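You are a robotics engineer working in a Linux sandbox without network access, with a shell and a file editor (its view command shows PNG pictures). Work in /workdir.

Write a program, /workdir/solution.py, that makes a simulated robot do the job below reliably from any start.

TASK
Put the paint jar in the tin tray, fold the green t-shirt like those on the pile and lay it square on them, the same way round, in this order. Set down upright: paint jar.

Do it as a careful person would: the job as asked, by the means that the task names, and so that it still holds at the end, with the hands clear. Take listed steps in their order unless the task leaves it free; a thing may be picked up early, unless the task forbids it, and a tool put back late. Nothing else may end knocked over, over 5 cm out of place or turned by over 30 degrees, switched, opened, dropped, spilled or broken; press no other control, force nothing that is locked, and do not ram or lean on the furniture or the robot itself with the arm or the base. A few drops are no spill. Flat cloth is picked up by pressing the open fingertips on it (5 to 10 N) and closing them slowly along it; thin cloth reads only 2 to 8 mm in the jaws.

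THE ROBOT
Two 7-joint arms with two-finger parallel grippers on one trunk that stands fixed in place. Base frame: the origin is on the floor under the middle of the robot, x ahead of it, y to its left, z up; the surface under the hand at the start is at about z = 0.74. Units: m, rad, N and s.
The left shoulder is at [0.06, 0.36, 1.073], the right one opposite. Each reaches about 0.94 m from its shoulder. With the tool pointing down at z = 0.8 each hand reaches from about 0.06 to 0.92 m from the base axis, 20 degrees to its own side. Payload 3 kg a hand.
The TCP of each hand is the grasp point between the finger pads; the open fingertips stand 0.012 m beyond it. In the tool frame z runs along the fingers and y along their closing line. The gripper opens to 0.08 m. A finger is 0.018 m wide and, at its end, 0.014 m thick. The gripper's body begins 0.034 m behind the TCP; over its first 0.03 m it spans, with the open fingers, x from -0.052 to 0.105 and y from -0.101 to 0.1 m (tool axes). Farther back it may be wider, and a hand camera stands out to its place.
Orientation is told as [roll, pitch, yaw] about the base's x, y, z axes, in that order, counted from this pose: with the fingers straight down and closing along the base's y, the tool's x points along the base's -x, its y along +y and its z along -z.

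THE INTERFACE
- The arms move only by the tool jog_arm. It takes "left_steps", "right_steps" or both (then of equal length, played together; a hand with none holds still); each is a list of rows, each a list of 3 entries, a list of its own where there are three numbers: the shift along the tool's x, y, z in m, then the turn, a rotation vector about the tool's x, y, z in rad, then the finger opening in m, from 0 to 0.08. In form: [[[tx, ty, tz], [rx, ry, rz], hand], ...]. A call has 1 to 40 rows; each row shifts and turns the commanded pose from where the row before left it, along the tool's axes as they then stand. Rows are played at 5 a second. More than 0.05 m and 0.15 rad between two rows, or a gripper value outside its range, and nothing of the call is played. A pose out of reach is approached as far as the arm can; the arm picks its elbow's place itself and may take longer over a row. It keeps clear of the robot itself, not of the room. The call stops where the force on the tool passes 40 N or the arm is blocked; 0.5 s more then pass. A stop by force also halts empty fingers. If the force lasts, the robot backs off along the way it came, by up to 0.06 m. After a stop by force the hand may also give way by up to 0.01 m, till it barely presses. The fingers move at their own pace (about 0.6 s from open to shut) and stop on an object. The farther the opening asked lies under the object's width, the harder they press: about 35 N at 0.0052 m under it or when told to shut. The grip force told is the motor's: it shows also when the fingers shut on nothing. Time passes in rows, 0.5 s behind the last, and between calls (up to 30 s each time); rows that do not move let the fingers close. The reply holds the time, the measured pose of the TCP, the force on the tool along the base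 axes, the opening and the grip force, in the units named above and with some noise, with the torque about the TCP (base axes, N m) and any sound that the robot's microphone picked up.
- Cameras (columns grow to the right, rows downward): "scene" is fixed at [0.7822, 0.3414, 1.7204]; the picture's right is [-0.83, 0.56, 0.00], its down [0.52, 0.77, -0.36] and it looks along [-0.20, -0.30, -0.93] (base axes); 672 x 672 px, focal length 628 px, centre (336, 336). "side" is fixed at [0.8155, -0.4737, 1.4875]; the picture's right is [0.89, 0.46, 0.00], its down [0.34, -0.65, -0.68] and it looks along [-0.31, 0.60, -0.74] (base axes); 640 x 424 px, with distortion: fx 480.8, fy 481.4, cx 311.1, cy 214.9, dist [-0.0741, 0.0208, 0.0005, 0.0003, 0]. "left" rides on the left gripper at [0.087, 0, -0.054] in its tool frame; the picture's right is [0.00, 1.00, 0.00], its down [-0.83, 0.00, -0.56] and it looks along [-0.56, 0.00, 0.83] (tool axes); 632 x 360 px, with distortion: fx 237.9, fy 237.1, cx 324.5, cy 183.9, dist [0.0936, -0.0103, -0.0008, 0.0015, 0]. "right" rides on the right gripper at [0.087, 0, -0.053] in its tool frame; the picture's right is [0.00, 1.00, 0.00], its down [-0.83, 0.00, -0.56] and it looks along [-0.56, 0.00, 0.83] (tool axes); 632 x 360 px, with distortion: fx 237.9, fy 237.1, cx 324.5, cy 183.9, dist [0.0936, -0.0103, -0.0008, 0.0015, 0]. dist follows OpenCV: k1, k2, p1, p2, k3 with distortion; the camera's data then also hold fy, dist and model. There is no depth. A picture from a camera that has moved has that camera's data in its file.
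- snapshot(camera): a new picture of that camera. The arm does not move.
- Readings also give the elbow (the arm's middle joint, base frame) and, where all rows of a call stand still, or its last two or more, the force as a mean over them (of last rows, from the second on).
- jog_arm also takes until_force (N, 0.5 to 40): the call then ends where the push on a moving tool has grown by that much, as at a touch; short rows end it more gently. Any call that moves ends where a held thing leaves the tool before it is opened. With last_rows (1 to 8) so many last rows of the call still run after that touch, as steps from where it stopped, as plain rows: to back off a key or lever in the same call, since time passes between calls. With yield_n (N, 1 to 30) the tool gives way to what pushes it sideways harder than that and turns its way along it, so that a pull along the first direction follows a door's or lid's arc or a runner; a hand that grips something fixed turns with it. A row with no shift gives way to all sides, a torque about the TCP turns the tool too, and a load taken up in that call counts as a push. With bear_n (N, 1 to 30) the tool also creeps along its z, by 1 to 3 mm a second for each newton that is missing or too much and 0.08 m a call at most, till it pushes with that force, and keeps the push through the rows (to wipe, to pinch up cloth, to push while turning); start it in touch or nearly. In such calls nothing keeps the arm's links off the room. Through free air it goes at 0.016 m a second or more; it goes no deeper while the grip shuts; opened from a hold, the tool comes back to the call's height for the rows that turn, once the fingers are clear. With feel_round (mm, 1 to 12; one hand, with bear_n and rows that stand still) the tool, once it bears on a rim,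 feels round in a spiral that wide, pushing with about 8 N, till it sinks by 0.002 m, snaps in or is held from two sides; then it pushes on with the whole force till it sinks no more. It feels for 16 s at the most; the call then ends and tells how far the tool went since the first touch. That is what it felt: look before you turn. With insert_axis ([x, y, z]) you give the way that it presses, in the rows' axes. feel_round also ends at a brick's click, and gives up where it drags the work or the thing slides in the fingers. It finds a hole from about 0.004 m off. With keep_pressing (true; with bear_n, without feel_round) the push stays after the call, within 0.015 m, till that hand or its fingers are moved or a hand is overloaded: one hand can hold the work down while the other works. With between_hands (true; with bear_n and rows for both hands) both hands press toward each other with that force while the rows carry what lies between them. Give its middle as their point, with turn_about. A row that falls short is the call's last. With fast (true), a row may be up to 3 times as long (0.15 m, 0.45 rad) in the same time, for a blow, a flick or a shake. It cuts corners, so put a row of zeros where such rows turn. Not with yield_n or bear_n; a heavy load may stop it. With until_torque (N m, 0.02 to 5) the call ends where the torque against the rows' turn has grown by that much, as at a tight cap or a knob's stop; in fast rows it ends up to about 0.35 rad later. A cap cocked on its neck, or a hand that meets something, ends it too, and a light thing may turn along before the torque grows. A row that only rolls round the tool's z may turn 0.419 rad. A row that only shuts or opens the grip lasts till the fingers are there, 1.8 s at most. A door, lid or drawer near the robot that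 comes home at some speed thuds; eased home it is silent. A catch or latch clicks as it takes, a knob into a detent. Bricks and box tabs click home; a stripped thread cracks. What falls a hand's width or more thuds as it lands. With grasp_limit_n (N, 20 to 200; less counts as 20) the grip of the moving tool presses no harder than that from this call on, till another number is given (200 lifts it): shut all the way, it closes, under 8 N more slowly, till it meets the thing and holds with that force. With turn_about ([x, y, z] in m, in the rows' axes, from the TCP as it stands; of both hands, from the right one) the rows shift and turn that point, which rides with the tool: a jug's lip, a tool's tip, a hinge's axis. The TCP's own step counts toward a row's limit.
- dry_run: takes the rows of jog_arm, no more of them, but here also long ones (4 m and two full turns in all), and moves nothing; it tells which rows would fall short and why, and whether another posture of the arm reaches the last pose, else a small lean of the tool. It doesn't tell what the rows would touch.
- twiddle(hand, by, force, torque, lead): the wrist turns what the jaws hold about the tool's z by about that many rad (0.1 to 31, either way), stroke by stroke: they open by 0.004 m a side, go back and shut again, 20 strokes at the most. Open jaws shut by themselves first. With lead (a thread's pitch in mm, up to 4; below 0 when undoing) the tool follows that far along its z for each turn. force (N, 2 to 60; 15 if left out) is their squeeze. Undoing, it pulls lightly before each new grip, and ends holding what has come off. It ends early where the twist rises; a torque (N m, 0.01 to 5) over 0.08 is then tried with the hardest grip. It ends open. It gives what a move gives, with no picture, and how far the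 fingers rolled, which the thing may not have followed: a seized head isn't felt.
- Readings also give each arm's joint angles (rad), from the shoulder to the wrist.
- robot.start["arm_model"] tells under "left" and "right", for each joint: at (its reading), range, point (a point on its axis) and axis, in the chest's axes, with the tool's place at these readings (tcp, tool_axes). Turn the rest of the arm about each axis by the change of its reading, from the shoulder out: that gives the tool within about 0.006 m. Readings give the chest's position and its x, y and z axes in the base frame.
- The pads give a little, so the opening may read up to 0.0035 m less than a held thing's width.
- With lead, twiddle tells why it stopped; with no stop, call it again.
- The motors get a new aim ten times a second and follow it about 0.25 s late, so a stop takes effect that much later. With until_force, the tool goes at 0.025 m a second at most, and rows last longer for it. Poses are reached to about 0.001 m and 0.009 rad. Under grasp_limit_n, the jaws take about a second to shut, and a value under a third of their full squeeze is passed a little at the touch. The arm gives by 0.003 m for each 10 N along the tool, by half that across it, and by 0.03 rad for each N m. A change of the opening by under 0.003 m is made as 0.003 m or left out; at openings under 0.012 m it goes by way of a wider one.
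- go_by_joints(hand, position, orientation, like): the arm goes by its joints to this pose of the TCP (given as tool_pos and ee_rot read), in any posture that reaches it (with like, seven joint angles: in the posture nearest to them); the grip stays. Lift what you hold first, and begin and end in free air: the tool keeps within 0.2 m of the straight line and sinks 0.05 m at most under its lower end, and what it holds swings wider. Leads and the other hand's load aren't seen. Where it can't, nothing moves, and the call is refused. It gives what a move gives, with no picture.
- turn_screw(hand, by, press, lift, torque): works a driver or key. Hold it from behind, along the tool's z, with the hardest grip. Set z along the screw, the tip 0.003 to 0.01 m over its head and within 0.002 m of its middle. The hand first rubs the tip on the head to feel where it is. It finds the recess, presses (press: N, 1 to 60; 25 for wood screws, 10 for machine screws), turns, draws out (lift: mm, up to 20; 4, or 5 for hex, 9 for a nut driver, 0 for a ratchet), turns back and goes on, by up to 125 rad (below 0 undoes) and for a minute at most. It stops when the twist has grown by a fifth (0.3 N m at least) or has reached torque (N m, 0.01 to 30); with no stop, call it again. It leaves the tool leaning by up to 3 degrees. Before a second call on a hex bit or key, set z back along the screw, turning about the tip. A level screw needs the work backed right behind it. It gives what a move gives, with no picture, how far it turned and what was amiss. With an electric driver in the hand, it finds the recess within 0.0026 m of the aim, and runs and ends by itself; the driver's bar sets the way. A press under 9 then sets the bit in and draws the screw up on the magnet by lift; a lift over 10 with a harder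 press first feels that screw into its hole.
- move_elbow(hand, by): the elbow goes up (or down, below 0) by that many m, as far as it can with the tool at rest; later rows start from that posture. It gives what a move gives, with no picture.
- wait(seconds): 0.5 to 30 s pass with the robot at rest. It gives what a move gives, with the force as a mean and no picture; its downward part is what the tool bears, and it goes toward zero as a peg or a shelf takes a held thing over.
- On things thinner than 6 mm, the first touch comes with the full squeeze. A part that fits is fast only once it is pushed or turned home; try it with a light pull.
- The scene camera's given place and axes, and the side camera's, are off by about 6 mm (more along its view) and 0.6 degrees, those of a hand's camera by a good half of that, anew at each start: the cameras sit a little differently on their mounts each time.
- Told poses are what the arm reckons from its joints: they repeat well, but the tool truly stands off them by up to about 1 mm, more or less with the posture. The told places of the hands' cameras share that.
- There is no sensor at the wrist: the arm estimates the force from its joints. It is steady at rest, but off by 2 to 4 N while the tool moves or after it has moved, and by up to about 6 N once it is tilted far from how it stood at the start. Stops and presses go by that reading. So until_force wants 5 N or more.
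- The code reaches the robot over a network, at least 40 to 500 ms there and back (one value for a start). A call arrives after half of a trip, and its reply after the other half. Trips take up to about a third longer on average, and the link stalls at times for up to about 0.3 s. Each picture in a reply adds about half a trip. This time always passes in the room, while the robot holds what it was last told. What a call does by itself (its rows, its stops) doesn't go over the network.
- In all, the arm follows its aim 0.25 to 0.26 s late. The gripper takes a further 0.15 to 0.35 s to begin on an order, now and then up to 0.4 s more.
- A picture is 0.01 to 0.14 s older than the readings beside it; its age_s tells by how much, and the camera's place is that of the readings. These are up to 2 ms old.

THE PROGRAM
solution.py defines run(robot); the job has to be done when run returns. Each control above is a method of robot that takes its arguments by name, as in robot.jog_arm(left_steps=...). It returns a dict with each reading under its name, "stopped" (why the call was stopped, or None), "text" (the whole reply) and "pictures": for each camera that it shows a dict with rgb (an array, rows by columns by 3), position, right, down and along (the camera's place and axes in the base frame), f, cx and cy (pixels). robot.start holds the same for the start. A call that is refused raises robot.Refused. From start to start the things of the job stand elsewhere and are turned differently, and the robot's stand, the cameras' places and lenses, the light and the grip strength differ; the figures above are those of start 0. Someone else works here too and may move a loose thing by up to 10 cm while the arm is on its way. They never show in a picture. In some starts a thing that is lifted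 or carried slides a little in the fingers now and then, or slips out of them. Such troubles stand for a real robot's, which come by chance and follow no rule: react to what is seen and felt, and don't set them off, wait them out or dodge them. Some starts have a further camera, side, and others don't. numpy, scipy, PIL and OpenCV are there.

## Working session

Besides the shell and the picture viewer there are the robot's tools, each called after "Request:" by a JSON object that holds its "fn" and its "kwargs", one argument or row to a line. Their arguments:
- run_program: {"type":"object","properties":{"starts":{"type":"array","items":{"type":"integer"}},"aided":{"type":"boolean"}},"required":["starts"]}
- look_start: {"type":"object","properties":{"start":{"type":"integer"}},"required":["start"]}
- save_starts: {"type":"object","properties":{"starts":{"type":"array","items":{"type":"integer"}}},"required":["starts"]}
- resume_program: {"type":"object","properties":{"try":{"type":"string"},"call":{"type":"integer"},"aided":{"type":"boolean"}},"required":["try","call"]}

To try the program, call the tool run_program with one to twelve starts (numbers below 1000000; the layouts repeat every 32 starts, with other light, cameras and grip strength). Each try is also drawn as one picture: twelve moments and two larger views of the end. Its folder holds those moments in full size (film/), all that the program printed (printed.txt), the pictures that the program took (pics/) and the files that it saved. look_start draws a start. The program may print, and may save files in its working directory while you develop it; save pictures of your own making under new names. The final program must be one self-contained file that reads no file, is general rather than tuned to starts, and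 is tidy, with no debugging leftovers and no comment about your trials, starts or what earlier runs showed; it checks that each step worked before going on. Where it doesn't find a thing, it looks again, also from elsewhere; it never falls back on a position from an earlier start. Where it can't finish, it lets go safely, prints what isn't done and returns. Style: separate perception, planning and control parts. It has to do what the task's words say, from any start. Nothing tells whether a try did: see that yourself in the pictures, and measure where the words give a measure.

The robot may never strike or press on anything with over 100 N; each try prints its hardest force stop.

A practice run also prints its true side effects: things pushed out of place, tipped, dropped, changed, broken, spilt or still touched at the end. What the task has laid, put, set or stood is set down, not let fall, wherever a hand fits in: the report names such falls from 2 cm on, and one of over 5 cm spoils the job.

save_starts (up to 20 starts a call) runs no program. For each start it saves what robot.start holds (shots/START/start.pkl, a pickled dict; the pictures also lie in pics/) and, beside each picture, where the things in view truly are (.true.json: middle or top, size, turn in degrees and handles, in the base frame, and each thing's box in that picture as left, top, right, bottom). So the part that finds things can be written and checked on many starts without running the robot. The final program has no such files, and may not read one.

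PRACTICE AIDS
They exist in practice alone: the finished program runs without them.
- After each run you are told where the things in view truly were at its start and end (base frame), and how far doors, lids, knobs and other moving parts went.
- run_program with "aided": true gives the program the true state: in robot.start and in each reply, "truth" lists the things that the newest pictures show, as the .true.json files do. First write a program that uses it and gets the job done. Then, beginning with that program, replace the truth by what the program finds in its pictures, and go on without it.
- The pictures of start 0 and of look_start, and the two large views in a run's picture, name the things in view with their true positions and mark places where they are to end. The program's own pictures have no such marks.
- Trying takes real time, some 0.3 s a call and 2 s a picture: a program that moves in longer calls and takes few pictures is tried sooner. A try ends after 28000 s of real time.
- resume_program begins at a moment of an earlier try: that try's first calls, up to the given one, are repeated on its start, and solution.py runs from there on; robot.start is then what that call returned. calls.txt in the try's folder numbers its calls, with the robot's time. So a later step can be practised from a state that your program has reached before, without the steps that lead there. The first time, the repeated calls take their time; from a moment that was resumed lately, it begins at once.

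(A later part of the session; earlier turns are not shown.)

View /workdir/tmp/a.png

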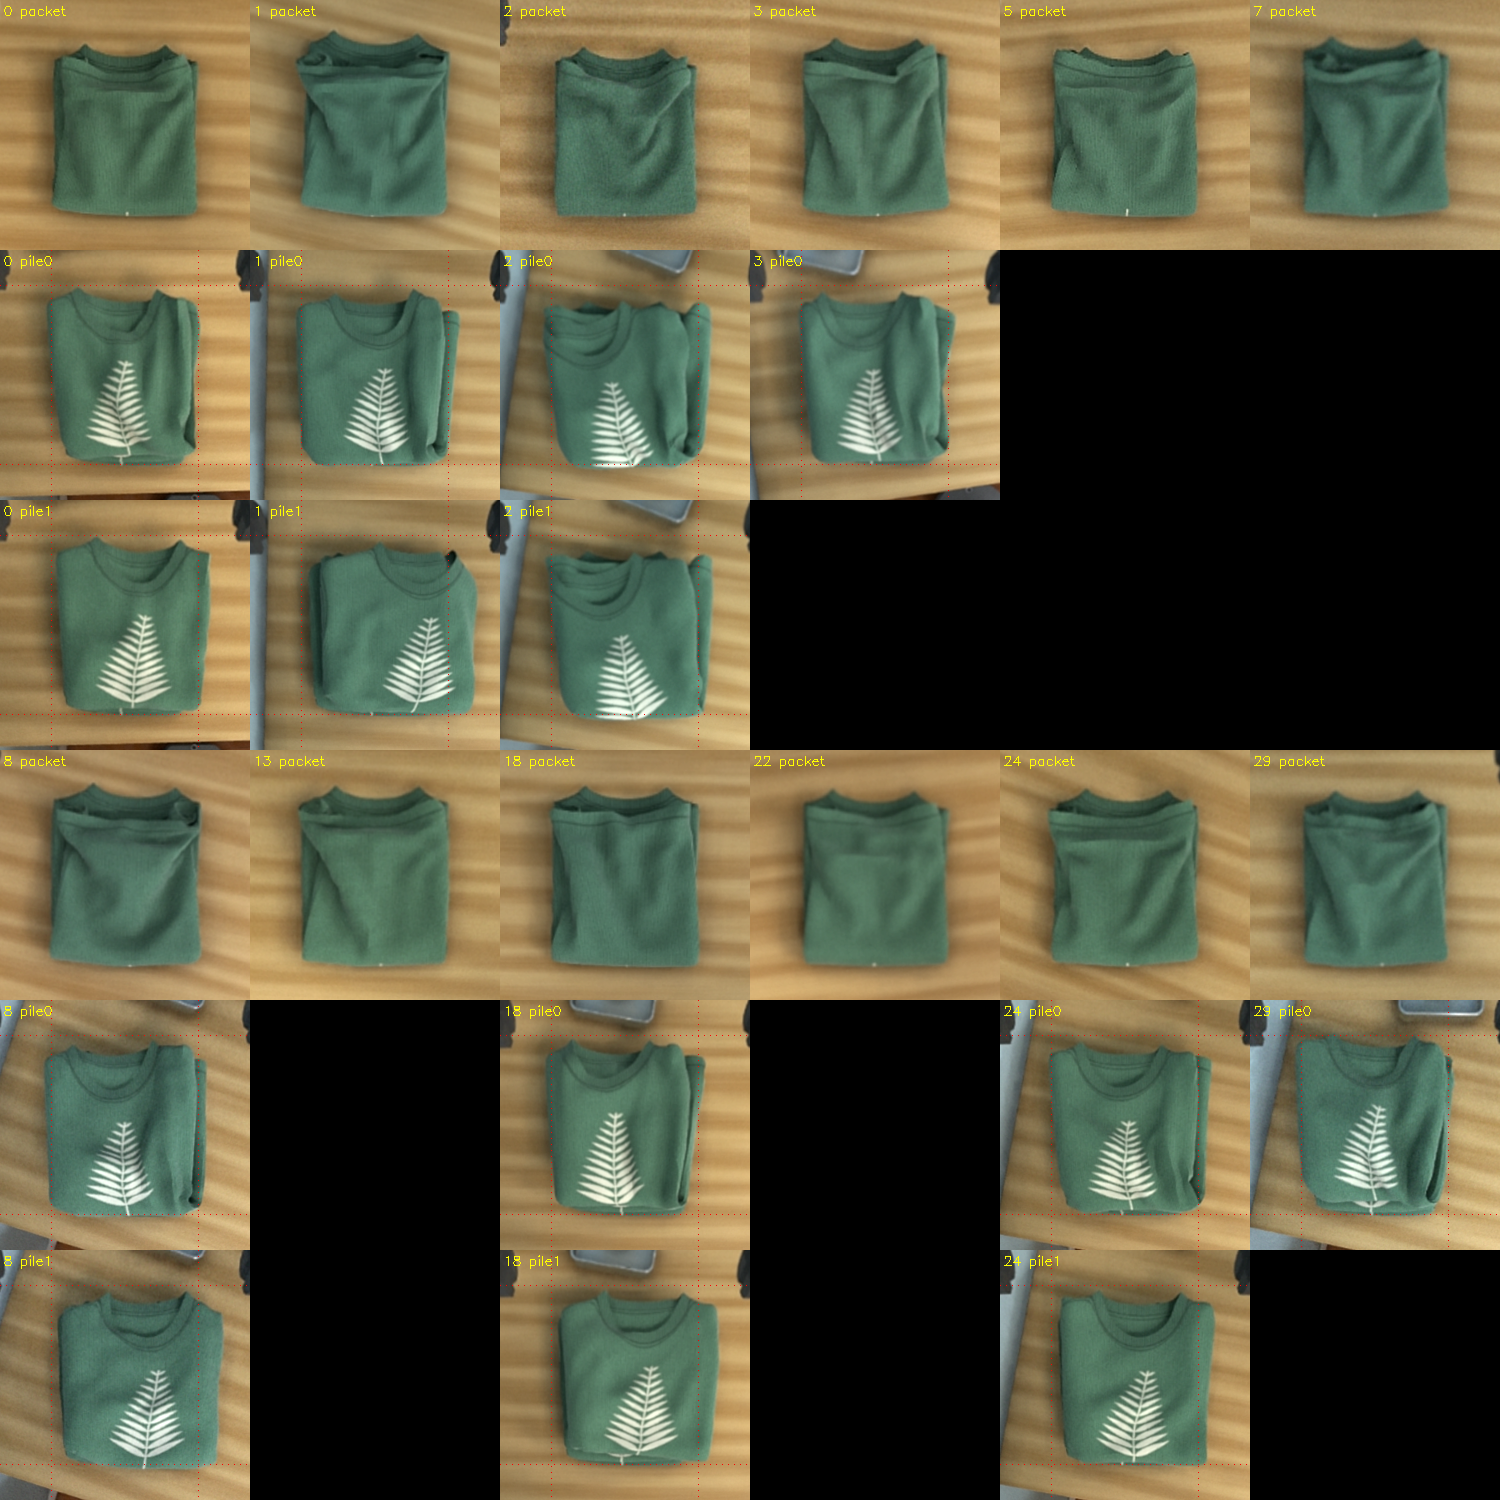

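```bash
cd /workdir && for n in 13 5 7; do echo "--- $n"; tail -16 runs/032_start$n/log.txt | cut -c1-330; done; echo; grep -B3 -A3 blocked runs/032_start29/log.txt | cut -c1-250; grep smooth runs/032_start8/log.txt | cut -c1-150
```

```text
--- 13
left_ee_rot: [0.731, 0.26, 0.176]
left_wrist_force: [0.5, -0.1, 0.3]
left_moment: [0.07, -0.15, 0.12]
left_width: 0.0398
left_finger_force: 0.0
left_joint angles: [-0.466, 1.592, 1.656, 1.805, -1.342, 2.402, 1.524]
left_elbow: [0.379, 0.4282, 1.073]
right_tool_pos: [0.4041, 0.013, 0.8732]
right_ee_rot: [0.053, -0.267, -0.016]
right_wrist_force: [-1.1, 0.1, -0.5]
right_moment: [0.09, -0.12, -0.09]
right_width: 0.0799
right_finger_force: 0.1
right_joint angles: [1.187, 0.197, -0.363, 2.499, -0.386, 0.258, 1.21]
right_elbow: [0.1388, -0.2432, 1.
 103.4 start          n5   gap 0.004 l [0.487 0.137 0.902] w0.0648 F[ 4 -1  4] r [0.402 0.013 0.898] w0.0799 F[-6  0 -6] el 0.43 
--- 5
left_ee_rot: [-0.007, 0.227, 0.079]
left_wrist_force: [-1.2, 0.2, 2.7]
left_moment: [-0.09, -0.32, 0.1]
left_width: 0.006
left_finger_force: 22.9
left_joint angles: [-0.642, 0.927, 1.34, 1.655, -0.74, 1.47, 0.904]
left_elbow: [0.3188, 0.4539, 1.2482]
right_tool_pos: [0.4913, 0.1249, 0.988]
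right_ee_rot: [0.45, -0.375, -0.089]
right_wrist_force: [-1.0, 0.1, -0.4]
right_moment: [0.1, -0.03, -0.09]
right_width: 0.0073
right_finger_force: 19.5
right_joint angles: [0.382, 0.274, 0.417, 2.19, -0.503, 0.138, 1.236]
right_elbow: [0.194, -0.27, 1.356
 104.9 start          n5   gap 0.003 l [0.634 0.138 0.992] w0.0310 F[-1  1  2] r [0.493 0.123 0.989] w0.0323 F[ 2 -1  1] el 0.45 
--- 7
left_ee_rot: [-0.209, -0.005, 0.042]
left_wrist_force: [-0.9, 1.5, 3.2]
left_moment: [-0.08, 0.09, -0.1]
left_width: 0.0086
left_finger_force: 23.7
left_joint angles: [0.471, 0.983, 0.244, 1.447, -0.068, 0.595, 0.691]
left_elbow: [0.3251, 0.2032, 1.182]
right_tool_pos: [0.4779, -0.1167, 0.7659]
right_ee_rot: [-0.215, -0.351, 0.115]
right_wrist_force: [1.5, -1.1, 5.4]
right_moment: [-0.06, -0.03, 0.02]
right_width: 0.0055
right_finger_force: 22.8
right_joint angles: [0.183, 0.489, 0.314, 2.358, -1.489, 0.463, 1.782]
right_elbow: [0.269, -0.2
 117.8 start          n9   gap 0.003 l [ 0.63  -0.112  0.897] w0.0331 F[-2 -1 -1] r [ 0.478 -0.117  0.899] w0.0304 F[1 1 2] el 0.22 

== lay_on_pile F(0.573 0.382 12.5)
 134.6 view_pile      n6   gap 0.001 l [0.534 0.373 1.052] w0.0798 F[0 0 0] el 0.37 
== view_pile 
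 137.4 smooth         n6   gap 0.019 l [0.636 0.392 0.842] w0.0151 F[0 0 1] el 0.43 stopped in row 6 (left hand): the arm was blocked; the commanded pose is now the
clock: 137.4
left_tool_pos: [0.6362, 0.3918, 0.8422]
left_ee_rot: [0.007, 0.017, 0.22]
 114.9 smooth         n6   gap 0.003 l [0.584 0.358 0.826] w0.0145 F[0 0 0] el 0.37 
 117.1 smooth         n7  {'bear_n': 6} gap 0.019 l [0.584 0.358 0.808] w0.0145 F[0 0 0] el 0.37 
 119.2 smooth         n4  {'bear_n': 6} gap 0.008 l [0.594 0.329 0.8  ] w0.0775 F[-1  1  4] el 0.36 
 120.1 smooth         n1   gap 0.003 l [0.594 0.328 0.838] w0.0782 F[ 1 -1  1] el 0.36 
 122.0 smooth         n3   gap 0.002 l [0.52  0.336 0.826] w0.0149 F[-1  0  1] el 0.36 
 124.1 smooth         n7  {'bear_n': 6} gap 0.012 l [0.52  0.335 0.814] w0.0149 F[0 0 3] el 0.36 
 125.7 smooth         n4  {'bear_n': 6} gap 0.004 l [0.529 0.305 0.809] w0.0782 F[ 1 -1  1] el 0.35 
 126.6 smooth         n1   gap 0.002 l [0.529 0.306 0.848] w0.0782 F[ 1 -1  1] el 0.35 
 128.5 smooth         n3   gap 0.002 l [0.452 0.314 0.826] w0.0149 F[0 1 0] el 0.35 
 130.6 smooth         n7  {'bear_n': 6} gap 0.014 l [0.452 0.314 0.812] w0.0149 F[ 2 -1  0] el 0.35 
 132.7 smooth         n4  {'bear_n': 6} gap 0.009 l [0.462 0.284 0.803] w0.0772 F[ 0 -1  2] el 0.34 
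 133.8 smooth         n1   gap 0.001 l [0.462 0.284 0.843] w0.0775 F[ 0 -2  0] el 0.34 
== smooth 
```

```bash
cd /workdir && for n in 13 5 7 29 3; do echo "--- $n"; grep -E "^ +[0-9]|^left_joint|^right_joint|^left_ee" runs/032_start$n/log.txt | grep -A40 -m1 lift_edge | cut -c1-200 | tail -19; done; python3 -c "
import pickle
s=pickle.load(open('shots/0/start.pkl','rb'))
for j in s['arm_model']['left']['joints'] if isinstance(s['arm_model']['left'],dict) and 'joints' in s['arm_model']['left'] else [s['arm_model']['left']]: print(j)
"
```

```text
--- 13
  79.7 lift_edge      n7  {'bear_n': 7} gap 0.013 l [ 0.644 -0.026  0.761] w0.0401 F[0 2 2] r [ 0.492 -0.032  0.761] w0.0398 F[-3  0  6] el 0.21 
  81.0 lift_edge      n4  {'bear_n': 7} gap 0.002 l [ 0.645 -0.042  0.761] w0.0072 F[-1  2  3] r [ 0.494 -0.047  0.762] w0.0055 F[-1  2  5] el 0.20 
  82.6 lift_edge      n5   gap 0.003 l [ 0.646 -0.092  0.844] w0.0070 F[0 1 0] r [ 0.495 -0.101  0.845] w0.0053 F[ 0  2 -1] el 0.19 
  88.4 lay_on_pile    n25  gap 0.003 l [0.505 0.402 0.991] w0.0070 F[-1 -2 -1] r [0.348 0.412 0.99 ] w0.0050 F[1 0 0] el 0.37 
  92.0 lay_on_pile    n15  gap 0.002 l [0.485 0.219 0.827] w0.0070 F[ 0 -2  0] r [0.329 0.243 0.829] w0.0050 F[ 1 -1  0] el 0.25 
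  94.7 lay_on_pile    n8   gap 0.001 l [0.477 0.14  0.826] w0.0398 F[1 0 0] r [0.32  0.164 0.829] w0.0401 F[ 0  2 -1] el 0.22 
  96.6 lay_on_pile    n9   gap 0.271 l [0.476 0.14  0.896] w0.0398 F[ 1 -2  0] r [0.371 0.058 0.859] w0.0799 F[-1  1 -1] el 0.24 
left_ee_rot: [0.723, 0.229, 0.089]
left_joint angles: [0.691, 0.389, -0.054, 2.021, -0.379, 1.398, 0.833]
right_joint angles: [1.354, 0.274, -0.424, 2.459, -0.431, 0.216, 1.48]
  99.3 lay_on_pile    n6   gap 0.234 l [0.479 0.139 0.897] w0.0398 F[ 5 -4  0] r [0.391 0.033 0.866] w0.0799 F[-7  3 -1] el 0.37 
left_ee_rot: [0.725, 0.237, 0.099]
left_joint angles: [-0.34, 0.799, 1.134, 1.937, -0.878, 1.765, 1.218]
right_joint angles: [1.244, 0.232, -0.375, 2.482, -0.37, 0.234, 1.312]
 101.4 lay_on_pile    n5   gap 0.207 l [0.485 0.138 0.9  ] w0.0398 F[0 0 0] r [0.404 0.013 0.873] w0.0799 F[-1  0  0] el 0.43 stopped in row 3 (left hand): the force on the tool passed its limit at 55
left_ee_rot: [0.731, 0.26, 0.176]
left_joint angles: [-0.466, 1.592, 1.656, 1.805, -1.342, 2.402, 1.524]
right_joint angles: [1.187, 0.197, -0.363, 2.499, -0.386, 0.258, 1.21]
 103.4 start          n5   gap 0.004 l [0.487 0.137 0.902] w0.0648 F[ 4 -1  4] r [0.402 0.013 0.898] w0.0799 F[-6  0 -6] el 0.43 
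--- 5
  91.2 lift_edge      n8   gap 0.002 l [0.655 0.027 0.901] w0.0400 F[-1  2  2] r [ 0.458 -0.11   0.902] w0.0398 F[1 0 0] el 0.28 
  94.1 lift_edge      n4   gap 0.002 l [ 0.647 -0.053  0.773] w0.0400 F[-1  1  1] r [ 0.506 -0.034  0.773] w0.0398 F[ 0 -1  2] el 0.35 
  96.1 lift_edge      n7  {'bear_n': 7} gap 0.013 l [ 0.647 -0.055  0.764] w0.0400 F[0 1 2] r [ 0.509 -0.037  0.761] w0.0398 F[1 0 3] el 0.35 
  97.4 lift_edge      n4  {'bear_n': 7} gap 0.003 l [ 0.646 -0.071  0.765] w0.0060 F[0 3 6] r [ 0.509 -0.054  0.761] w0.0080 F[ 2 -1  6] el 0.33 
  99.0 lift_edge      n5   gap 0.003 l [ 0.641 -0.12   0.848] w0.0060 F[-1  1  1] r [ 0.504 -0.106  0.844] w0.0075 F[-1 -2  1] el 0.30 
 102.7 lay_on_pile    n24  gap 0.302 l [0.634 0.137 0.993] w0.0060 F[-1  0  3] r [0.491 0.125 0.988] w0.0073 F[-1  0  0] el 0.45 stopped in row 15 (left hand): the arm was blocked (forearm on somethin
left_ee_rot: [-0.007, 0.227, 0.079]
left_joint angles: [-0.642, 0.927, 1.34, 1.655, -0.74, 1.47, 0.904]
right_joint angles: [0.382, 0.274, 0.417, 2.19, -0.503, 0.138, 1.236]
 104.9 start          n5   gap 0.003 l [0.634 0.138 0.992] w0.0310 F[-1  1  2] r [0.493 0.123 0.989] w0.0323 F[ 2 -1  1] el 0.45 
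--- 7
 105.7 lift_edge      n9   gap 0.003 l [ 0.623 -0.014  0.902] w0.0398 F[ 0 -1  1] r [ 0.435 -0.181  0.902] w0.0398 F[1 1 2] el 0.27 
 107.5 lift_edge      n4   gap 0.002 l [ 0.629 -0.092  0.773] w0.0398 F[0 1 1] r [ 0.475 -0.099  0.772] w0.0398 F[0 0 2] el 0.21 
 109.8 lift_edge      n7  {'bear_n': 7} gap 0.014 l [ 0.629 -0.095  0.759] w0.0398 F[-1  0  2] r [ 0.477 -0.1    0.767] w0.0398 F[0 0 3] el 0.21 
 112.7 lift_edge      n4  {'bear_n': 7} gap 0.003 l [ 0.63  -0.112  0.761] w0.0086 F[-1  1  7] r [ 0.478 -0.117  0.765] w0.0062 F[0 0 5] el 0.20 
 113.8 lift_edge      n5   gap 0.120 l [ 0.631 -0.112  0.763] w0.0086 F[-1  2  3] r [ 0.478 -0.117  0.766] w0.0055 F[ 2 -1  5] el 0.20 stopped in row 1 (left hand): the arm was blocked (arm near the o
left_ee_rot: [-0.209, -0.005, 0.042]
left_joint angles: [0.471, 0.983, 0.244, 1.447, -0.068, 0.595, 0.691]
right_joint angles: [0.183, 0.489, 0.314, 2.358, -1.489, 0.463, 1.782]
 117.8 start          n9   gap 0.003 l [ 0.63  -0.112  0.897] w0.0331 F[-2 -1 -1] r [ 0.478 -0.117  0.899] w0.0304 F[1 1 2] el 0.22 
--- 29
 104.2 lift_edge      n10  gap 0.002 l [ 0.626 -0.011  0.902] w0.0398 F[-1  0  0] r [ 0.434 -0.169  0.903] w0.0398 F[1 0 3] el 0.27 
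 106.7 lift_edge      n4   gap 0.001 l [ 0.626 -0.09   0.772] w0.0398 F[0 1 0] r [ 0.475 -0.09   0.771] w0.0398 F[ 2 -1  3] el 0.26 
 109.0 lift_edge      n7  {'bear_n': 7} gap 0.013 l [ 0.626 -0.092  0.76 ] w0.0398 F[-1  2  6] r [ 0.477 -0.092  0.765] w0.0398 F[0 1 3] el 0.25 
 110.7 lift_edge      n4  {'bear_n': 7} gap 0.003 l [ 0.626 -0.108  0.762] w0.0064 F[0 2 6] r [ 0.477 -0.106  0.766] w0.0042 F[0 2 3] el 0.24 
 113.3 lift_edge      n5   gap 0.004 l [ 0.626 -0.159  0.844] w0.0062 F[0 0 0] r [ 0.475 -0.159  0.851] w0.0042 F[1 1 1] el 0.22 
 122.1 lay_on_pile    n32  gap 0.004 l [0.609 0.503 0.979] w0.0059 F[-1  1  1] r [0.461 0.471 0.975] w0.0039 F[0 2 1] el 0.38 
 126.4 lay_on_pile    n17  gap 0.002 l [0.648 0.34  0.827] w0.0059 F[-1  0  2] r [0.497 0.308 0.829] w0.0039 F[0 2 3] el 0.36 
 129.6 lay_on_pile    n8   gap 0.001 l [0.665 0.261 0.827] w0.0398 F[0 1 2] r [0.514 0.23  0.828] w0.0398 F[0 1 2] el 0.32 
 132.4 lay_on_pile    n9   gap 0.002 l [0.665 0.262 0.896] w0.0398 F[1 1 0] r [ 0.521 -0.119  0.911] w0.0798 F[2 1 1] el 0.32 
 134.6 view_pile      n6   gap 0.001 l [0.534 0.373 1.052] w0.0798 F[0 0 0] el 0.37 
 137.4 smooth         n6   gap 0.019 l [0.636 0.392 0.842] w0.0151 F[0 0 1] el 0.43 stopped in row 6 (left hand): the arm was blocked; the commanded pose is now the
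left_ee_rot: [0.007, 0.017, 0.22]
left_joint angles: [-0.469, 0.485, 0.41, 2.096, -0.325, 0.639, 0.386]
right_joint angles: [-0.035, 0.185, 0.511, 2.321, -0.148, 0.66, 0.583]
 139.9 start          n6   gap 0.001 l [0.636 0.392 0.899] w0.0400 F[-1 -1 -1] r [ 0.522 -0.119  0.91 ] w0.0798 F[0 2 2] el 0.42 
--- 3
  93.3 lift_edge      n5   gap 0.005 l [ 0.601 -0.2    0.841] w0.0081 F[ 0 -2  0] r [ 0.451 -0.218  0.847] w0.0058 F[ 0 -1  0] el 0.17 
 101.0 lay_on_pile    n29  gap 0.002 l [0.6   0.45  0.984] w0.0078 F[ 0 -1  1] r [0.443 0.47  0.98 ] w0.0054 F[ 2 -2  0] el 0.37 
 105.5 lay_on_pile    n15  gap 0.001 l [0.572 0.279 0.827] w0.0076 F[0 0 0] r [0.417 0.306 0.829] w0.0053 F[1 2 1] el 0.30 
 108.5 lay_on_pile    n8   gap 0.001 l [0.559 0.201 0.827] w0.0396 F[ 1 -1  0] r [0.405 0.227 0.829] w0.0403 F[-2 -1 -1] el 0.27 
 110.5 lay_on_pile    n9   gap 0.265 l [0.558 0.2   0.897] w0.0396 F[-1 -2  1] r [0.448 0.088 0.864] w0.0800 F[-2  0  2] el 0.28 
left_ee_rot: [0.719, 0.227, 0.04]
left_joint angles: [0.328, 0.476, 0.176, 1.892, -0.581, 1.412, 0.749]
right_joint angles: [-1.719, -0.449, 2.66, 2.276, 0.527, 0.133, 0.665]
 112.4 lay_on_pile    n6   gap 0.226 l [0.559 0.201 0.897] w0.0396 F[0 0 1] r [0.459 0.057 0.871] w0.0800 F[-1  0  0] el 0.33 
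left_ee_rot: [0.719, 0.227, 0.04]
left_joint angles: [-0.112, 0.585, 0.679, 1.869, -0.791, 1.548, 0.885]
right_joint angles: [-1.712, -0.407, 2.597, 2.304, 0.564, 0.209, 0.55]
 114.6 lay_on_pile    n5   gap 0.001 l [0.558 0.201 0.897] w0.0396 F[-1 -1  0] r [ 0.52  -0.12   0.911] w0.0800 F[0 1 0] el 0.35 
 116.7 view_pile      n6   gap 0.001 l [0.477 0.351 1.052] w0.0796 F[-1 -2  0] el 0.31 
 119.2 smooth         n6   gap 0.015 l [0.58  0.33  0.839] w0.0155 F[-1  0  0] el 0.43 stopped in row 6 (left hand): the arm was blocked; the commanded pose is now the
left_ee_rot: [-0.002, 0.018, -0.154]
left_joint angles: [-0.621, 0.421, 0.644, 2.295, -0.473, 0.572, 0.234]
right_joint angles: [-1.866, -0.227, 2.356, 2.32, 0.255, 0.679, 0.304]
 121.8 start          n7   gap 0.001 l [0.579 0.331 0.9  ] w0.0405 F[ 1 -1  0] r [ 0.519 -0.119  0.911] w0.0800 F[0 0 0] el 0.41 
{'at': [0.05899, -0.01257, 0.02723, 2.19336, 0.00017, 0.96133, 0.08727], 'range': [[-2.86234, 2.86234], [-1.72788, 1.72788], [-2.86234, 2.86234], [0.10472, 3.03687], [-2.86234, 2.86234], [-0.57596, 3.12414], [-3.64774, 2.07694]], 'point': [[0.06, 0.36, 0.0], [0.06, 0.36, 0.0], [0.056, 0.3602, 0.316], [0.1382, 0.3531, 0.317], [0.4989, 0.322, 0.1646], [0.4989, 0.322, 0.1646], [0.5865, 0.3144, 0.0576]], 'axis': [[0.0, 0.0, -1.0], [0.059, 0.9983, 0.0], [0.0125, -0.0007, -0.9999], [0.0862, 0.9963, 0.0003], [-0.8166, 0.0704, 0.5729], [0.086, 0.9963, 0.0001], [0.0005, -0.0002, 1.0]], 'slides': [False, False, False, False, False, False, False], 'tcp': [0.5865, 0.3144, -0.0424], 'tool_axes': [[-1.0, -0.0012, 0.0005], [-0.0012, 1.0, 0.0002], [-0.0005, 0.0002, -1.0]]}
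```

```bash
cd /workdir && for n in 2 0 1 8 18 24; do echo "--- $n"; grep -E "^ +[0-9]" runs/032_start$n/log.txt | grep -E "lift_edge|lay_on" | sed -n '3,8p' | cut -c1-160; done; cat dev/e20.py | head -50; ls runs/032_start2/film
```

```text
--- 2
  92.2 lift_edge      n7  {'bear_n': 7} gap 0.010 l [ 0.588 -0.127  0.764] w0.0399 F[0 0 5] r [ 0.448 -0.128  0.763] w0.0399 F[0 0 2] el 0.23 
  93.8 lift_edge      n4  {'bear_n': 7} gap 0.002 l [ 0.588 -0.144  0.763] w0.0072 F[ 0 -1  4] r [ 0.449 -0.145  0.762] w0.0065 F[ 0 -1  6] el 0.22 
  95.5 lift_edge      n5   gap 0.002 l [ 0.589 -0.193  0.846] w0.0072 F[1 0 2] r [ 0.451 -0.198  0.846] w0.0061 F[0 0 0] el 0.21 
 103.6 lay_on_pile    n31  gap 0.004 l [0.563 0.49  0.978] w0.0068 F[ 1 -4  0] r [0.418 0.471 0.98 ] w0.0053 F[2 1 0] el 0.38 
 107.4 lay_on_pile    n15  gap 0.003 l [0.586 0.327 0.825] w0.0068 F[ 1 -2  2] r [0.441 0.308 0.83 ] w0.0053 F[1 1 1] el 0.36 
 110.2 lay_on_pile    n8   gap 0.001 l [0.596 0.248 0.826] w0.0399 F[ 0 -2  0] r [0.452 0.229 0.829] w0.0403 F[0 1 0] el 0.33 
--- 0
  92.9 lift_edge      n7  {'bear_n': 7} gap 0.014 l [ 0.62  -0.089  0.759] w0.0400 F[0 2 4] r [ 0.477 -0.09   0.76 ] w0.0399 F[-2  2  5] el 0.26 
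  94.9 lift_edge      n4  {'bear_n': 7} gap 0.002 l [ 0.621 -0.106  0.76 ] w0.0085 F[ 1  1 10] r [ 0.478 -0.107  0.761] w0.0073 F[0 0 7] el 0.25 
  96.4 lift_edge      n5   gap 0.004 l [ 0.621 -0.156  0.841] w0.0083 F[0 1 0] r [ 0.479 -0.159  0.843] w0.0064 F[ 1  1 -1] el 0.23 
 102.0 lay_on_pile    n24  gap 0.003 l [0.572 0.399 0.986] w0.0081 F[-5 -1  1] r [0.426 0.395 0.983] w0.0062 F[1 0 0] el 0.39 
 105.6 lay_on_pile    n15  gap 0.002 l [0.571 0.222 0.826] w0.0077 F[-6 -1  0] r [0.42  0.232 0.829] w0.0062 F[3 0 2] el 0.32 
 112.5 lay_on_pile    n8   gap 0.001 l [0.569 0.142 0.826] w0.0396 F[-3  0  0] r [0.417 0.151 0.829] w0.0402 F[0 1 0] el 0.28 
--- 1
  79.7 lift_edge      n7  {'bear_n': 7} gap 0.013 l [ 0.617 -0.103  0.76 ] w0.0396 F[-1  4  5] r [ 0.46  -0.139  0.761] w0.0396 F[0 1 6] el 0.21 
  81.1 lift_edge      n4  {'bear_n': 7} gap 0.002 l [ 0.621 -0.119  0.761] w0.0066 F[-1  5  4] r [ 0.465 -0.155  0.761] w0.0056 F[3 2 7] el 0.20 
  82.7 lift_edge      n5   gap 0.005 l [ 0.631 -0.167  0.841] w0.0064 F[ 0  2 -1] r [ 0.476 -0.205  0.845] w0.0054 F[ 3 -1  0] el 0.19 
  91.4 lay_on_pile    n31  gap 0.006 l [0.609 0.489 0.985] w0.0060 F[ 0  1 -1] r [0.437 0.478 0.979] w0.0050 F[ 3 -1  0] el 0.35 
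  95.4 lay_on_pile    n17  gap 0.002 l [0.608 0.321 0.826] w0.0060 F[ 0  3 -1] r [0.443 0.32  0.828] w0.0048 F[ 3 -3  0] el 0.31 
  98.0 lay_on_pile    n8   gap 0.002 l [0.61  0.241 0.825] w0.0400 F[-1  2  1] r [0.443 0.24  0.828] w0.0398 F[4 1 0] el 0.28 
--- 8
  87.8 lift_edge      n7  {'bear_n': 7} gap 0.014 l [ 0.611 -0.098  0.759] w0.0403 F[-1  2  6] r [ 0.457 -0.128  0.761] w0.0399 F[-2 -1  6] el 0.21 
  89.9 lift_edge      n4  {'bear_n': 7} gap 0.003 l [ 0.615 -0.115  0.76 ] w0.0089 F[-1 -1  8] r [ 0.46  -0.145  0.761] w0.0073 F[1 0 4] el 0.21 
  91.8 lift_edge      n5   gap 0.005 l [ 0.624 -0.163  0.84 ] w0.0086 F[-1 -1 -1] r [ 0.473 -0.196  0.845] w0.0069 F[-1  0 -1] el 0.19 
 100.7 lay_on_pile    n28  gap 0.006 l [0.554 0.47  0.99 ] w0.0083 F[ 2  1 -1] r [0.397 0.424 0.988] w0.0066 F[ 0 -1  0] el 0.36 
 105.2 lay_on_pile    n15  gap 0.003 l [0.605 0.308 0.828] w0.0083 F[ 0  2 -2] r [0.449 0.26  0.83 ] w0.0066 F[ 1  0 -1] el 0.31 
 108.2 lay_on_pile    n8   gap 0.001 l [0.63  0.232 0.827] w0.0403 F[ 2  0 -2] r [0.472 0.183 0.83 ] w0.0396 F[ 0 -2  0] el 0.28 
--- 18
  87.9 lift_edge      n7  {'bear_n': 7} gap 0.014 l [ 0.632 -0.083  0.759] w0.0399 F[-3  3  6] r [ 0.477 -0.08   0.765] w0.0396 F[0 0 2] el 0.23 
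  89.4 lift_edge      n4  {'bear_n': 7} gap 0.003 l [ 0.632 -0.101  0.76 ] w0.0097 F[0 2 6] r [ 0.478 -0.097  0.766] w0.0036 F[1 1 4] el 0.22 
  91.1 lift_edge      n5   gap 0.005 l [ 0.632 -0.15   0.841] w0.0088 F[0 2 0] r [ 0.478 -0.149  0.85 ] w0.0035 F[ 0 -1  1] el 0.20 
  97.1 lay_on_pile    n26  gap 0.004 l [0.604 0.421 0.987] w0.0088 F[ 0  1 -1] r [0.444 0.413 0.988] w0.0035 F[ 0 -1  0] el 0.38 
 100.9 lay_on_pile    n15  gap 0.001 l [0.606 0.24  0.827] w0.0085 F[-1  2 -2] r [0.446 0.245 0.828] w0.0035 F[2 0 1] el 0.28 
 103.7 lay_on_pile    n8   gap 0.001 l [0.605 0.16  0.827] w0.0406 F[ 0  2 -2] r [0.445 0.166 0.828] w0.0406 F[ 0  0 -1] el 0.24 
--- 24
  80.2 lift_edge      n7  {'bear_n': 7} gap 0.014 l [ 0.635 -0.078  0.759] w0.0398 F[-1  0  3] r [ 0.495 -0.13   0.761] w0.0398 F[-2 -2  7] el 0.23 
  82.1 lift_edge      n4  {'bear_n': 7} gap 0.003 l [ 0.641 -0.094  0.762] w0.0069 F[-1  2  5] r [ 0.502 -0.146  0.761] w0.0078 F[2 0 4] el 0.22 
  84.1 lift_edge      n5   gap 0.003 l [ 0.657 -0.14   0.844] w0.0069 F[1 1 0] r [ 0.519 -0.195  0.844] w0.0076 F[ 0  0 -1] el 0.20 
  92.0 lay_on_pile    n31  gap 0.003 l [0.569 0.499 0.98 ] w0.0067 F[-2  0  3] r [0.415 0.471 0.983] w0.0069 F[2 0 0] el 0.36 
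  95.7 lay_on_pile    n15  gap 0.002 l [0.6   0.334 0.826] w0.0067 F[-2  0  3] r [0.444 0.308 0.828] w0.0069 F[3 1 0] el 0.32 
  98.5 lay_on_pile    n8   gap 0.001 l [0.614 0.256 0.826] w0.0398 F[-1  0  3] r [0.458 0.23  0.828] w0.0398 F[1 0 0] el 0.29 

TESTS = {4: [1, 2, 16, 17, 26, 22, 13, 3], 27: [24, 29, 14, 8, 11, 25, 0, 10]}
def run(robot):
    c = Ctl(robot); H = ("left", "right")
    home = {h: (c.pose(h)[0], robot.start[h + "_joint angles"]) for h in H}
    for n in TESTS[start_id(robot)]:
        G = packet_of(n); P = Frame(PILES[n][:2], PILES[n][2]); U = {"left": 0.185, "right": 0.024}
        t0 = {h: G.at(U[h], 0.065, 0.745) for h in U}
        goals, rows, info = turn_plan(G, P, t0, U, EDGES[n], hend=0.845)
        rot = lambda h, a: lean(G.v, a) @ lean(G.u, 0.35 * (h == "right")) @ tool_rot(G.yaw)
        log = []
        def note():
            q = c.last["right_joint angles"]; log.append("%.2f|%.1f,%.1f,%.2f" % (c.last["left_elbow"][1], q[2], q[4], q[5]))
        try:
            c.through({"left": [(t0["left"] + 0.15 * UP + 0.08 * G.v, rot("left", -0.2), 0.03), (t0["left"] + 0.08 * UP,)],
                       "right": [(t0["right"] + 0.15 * UP - 0.04 * G.u - 0.08 * G.v, rot("right", -0.2), 0.03), (t0["right"] + 0.08 * UP,)]}, step=0.048, turn=0.145)
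            c.through({h: goals[h][:3] for h in H}, step=0.03, turn=0.12); note()
            c.through({h: goals[h][3:] + rows[h][:1] for h in H}, step=0.03, turn=0.12); note()
            c.through({h: rows[h][1:] for h in H}, step=0.048, turn=0.145); note()
            c.through({"left": [(c.pose("left")[0] - 0.05 * P.v + 0.06 * UP,), (c.pose("left")[0] + 0.15 * UP, tool_rot(0))],
                       "right": [(c.pose("right")[0] - 0.07 * P.v + 0.04 * UP,), ([0.5, -0.05, 0.9], tool_rot(0))]}, step=0.048, turn=0.145); note()
        except Exception as e: print("EXC", str(e)[:80])
        print(n, info, " ".join(log), "t %.0f real %.0f" % (c.last["clock"], time.time() - c.t0))
        if abs(c.last["left_elbow"][1] - 0.33) > 0.12 or abs(c.last["right_joint angles"][4]) > 0.6 or abs(c.last["right_joint angles"][2]) > 0.9:
            for h in ("right", "left"):
                try: c.last = robot.go_by_joints(hand=h, position=home[h][0].tolist(), orientation=[0, 0, 0], like=home[h][1])
                except Exception as e: print("EXC2", str(e)[:80])
00_0s.png
01_11s.png
02_22s.png
03_35s.png
04_49s.png
05_62s.png
06_68s.png
07_82s.png
08_96s.png
09_110s.png
10_124s.png
11_138s.png
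```

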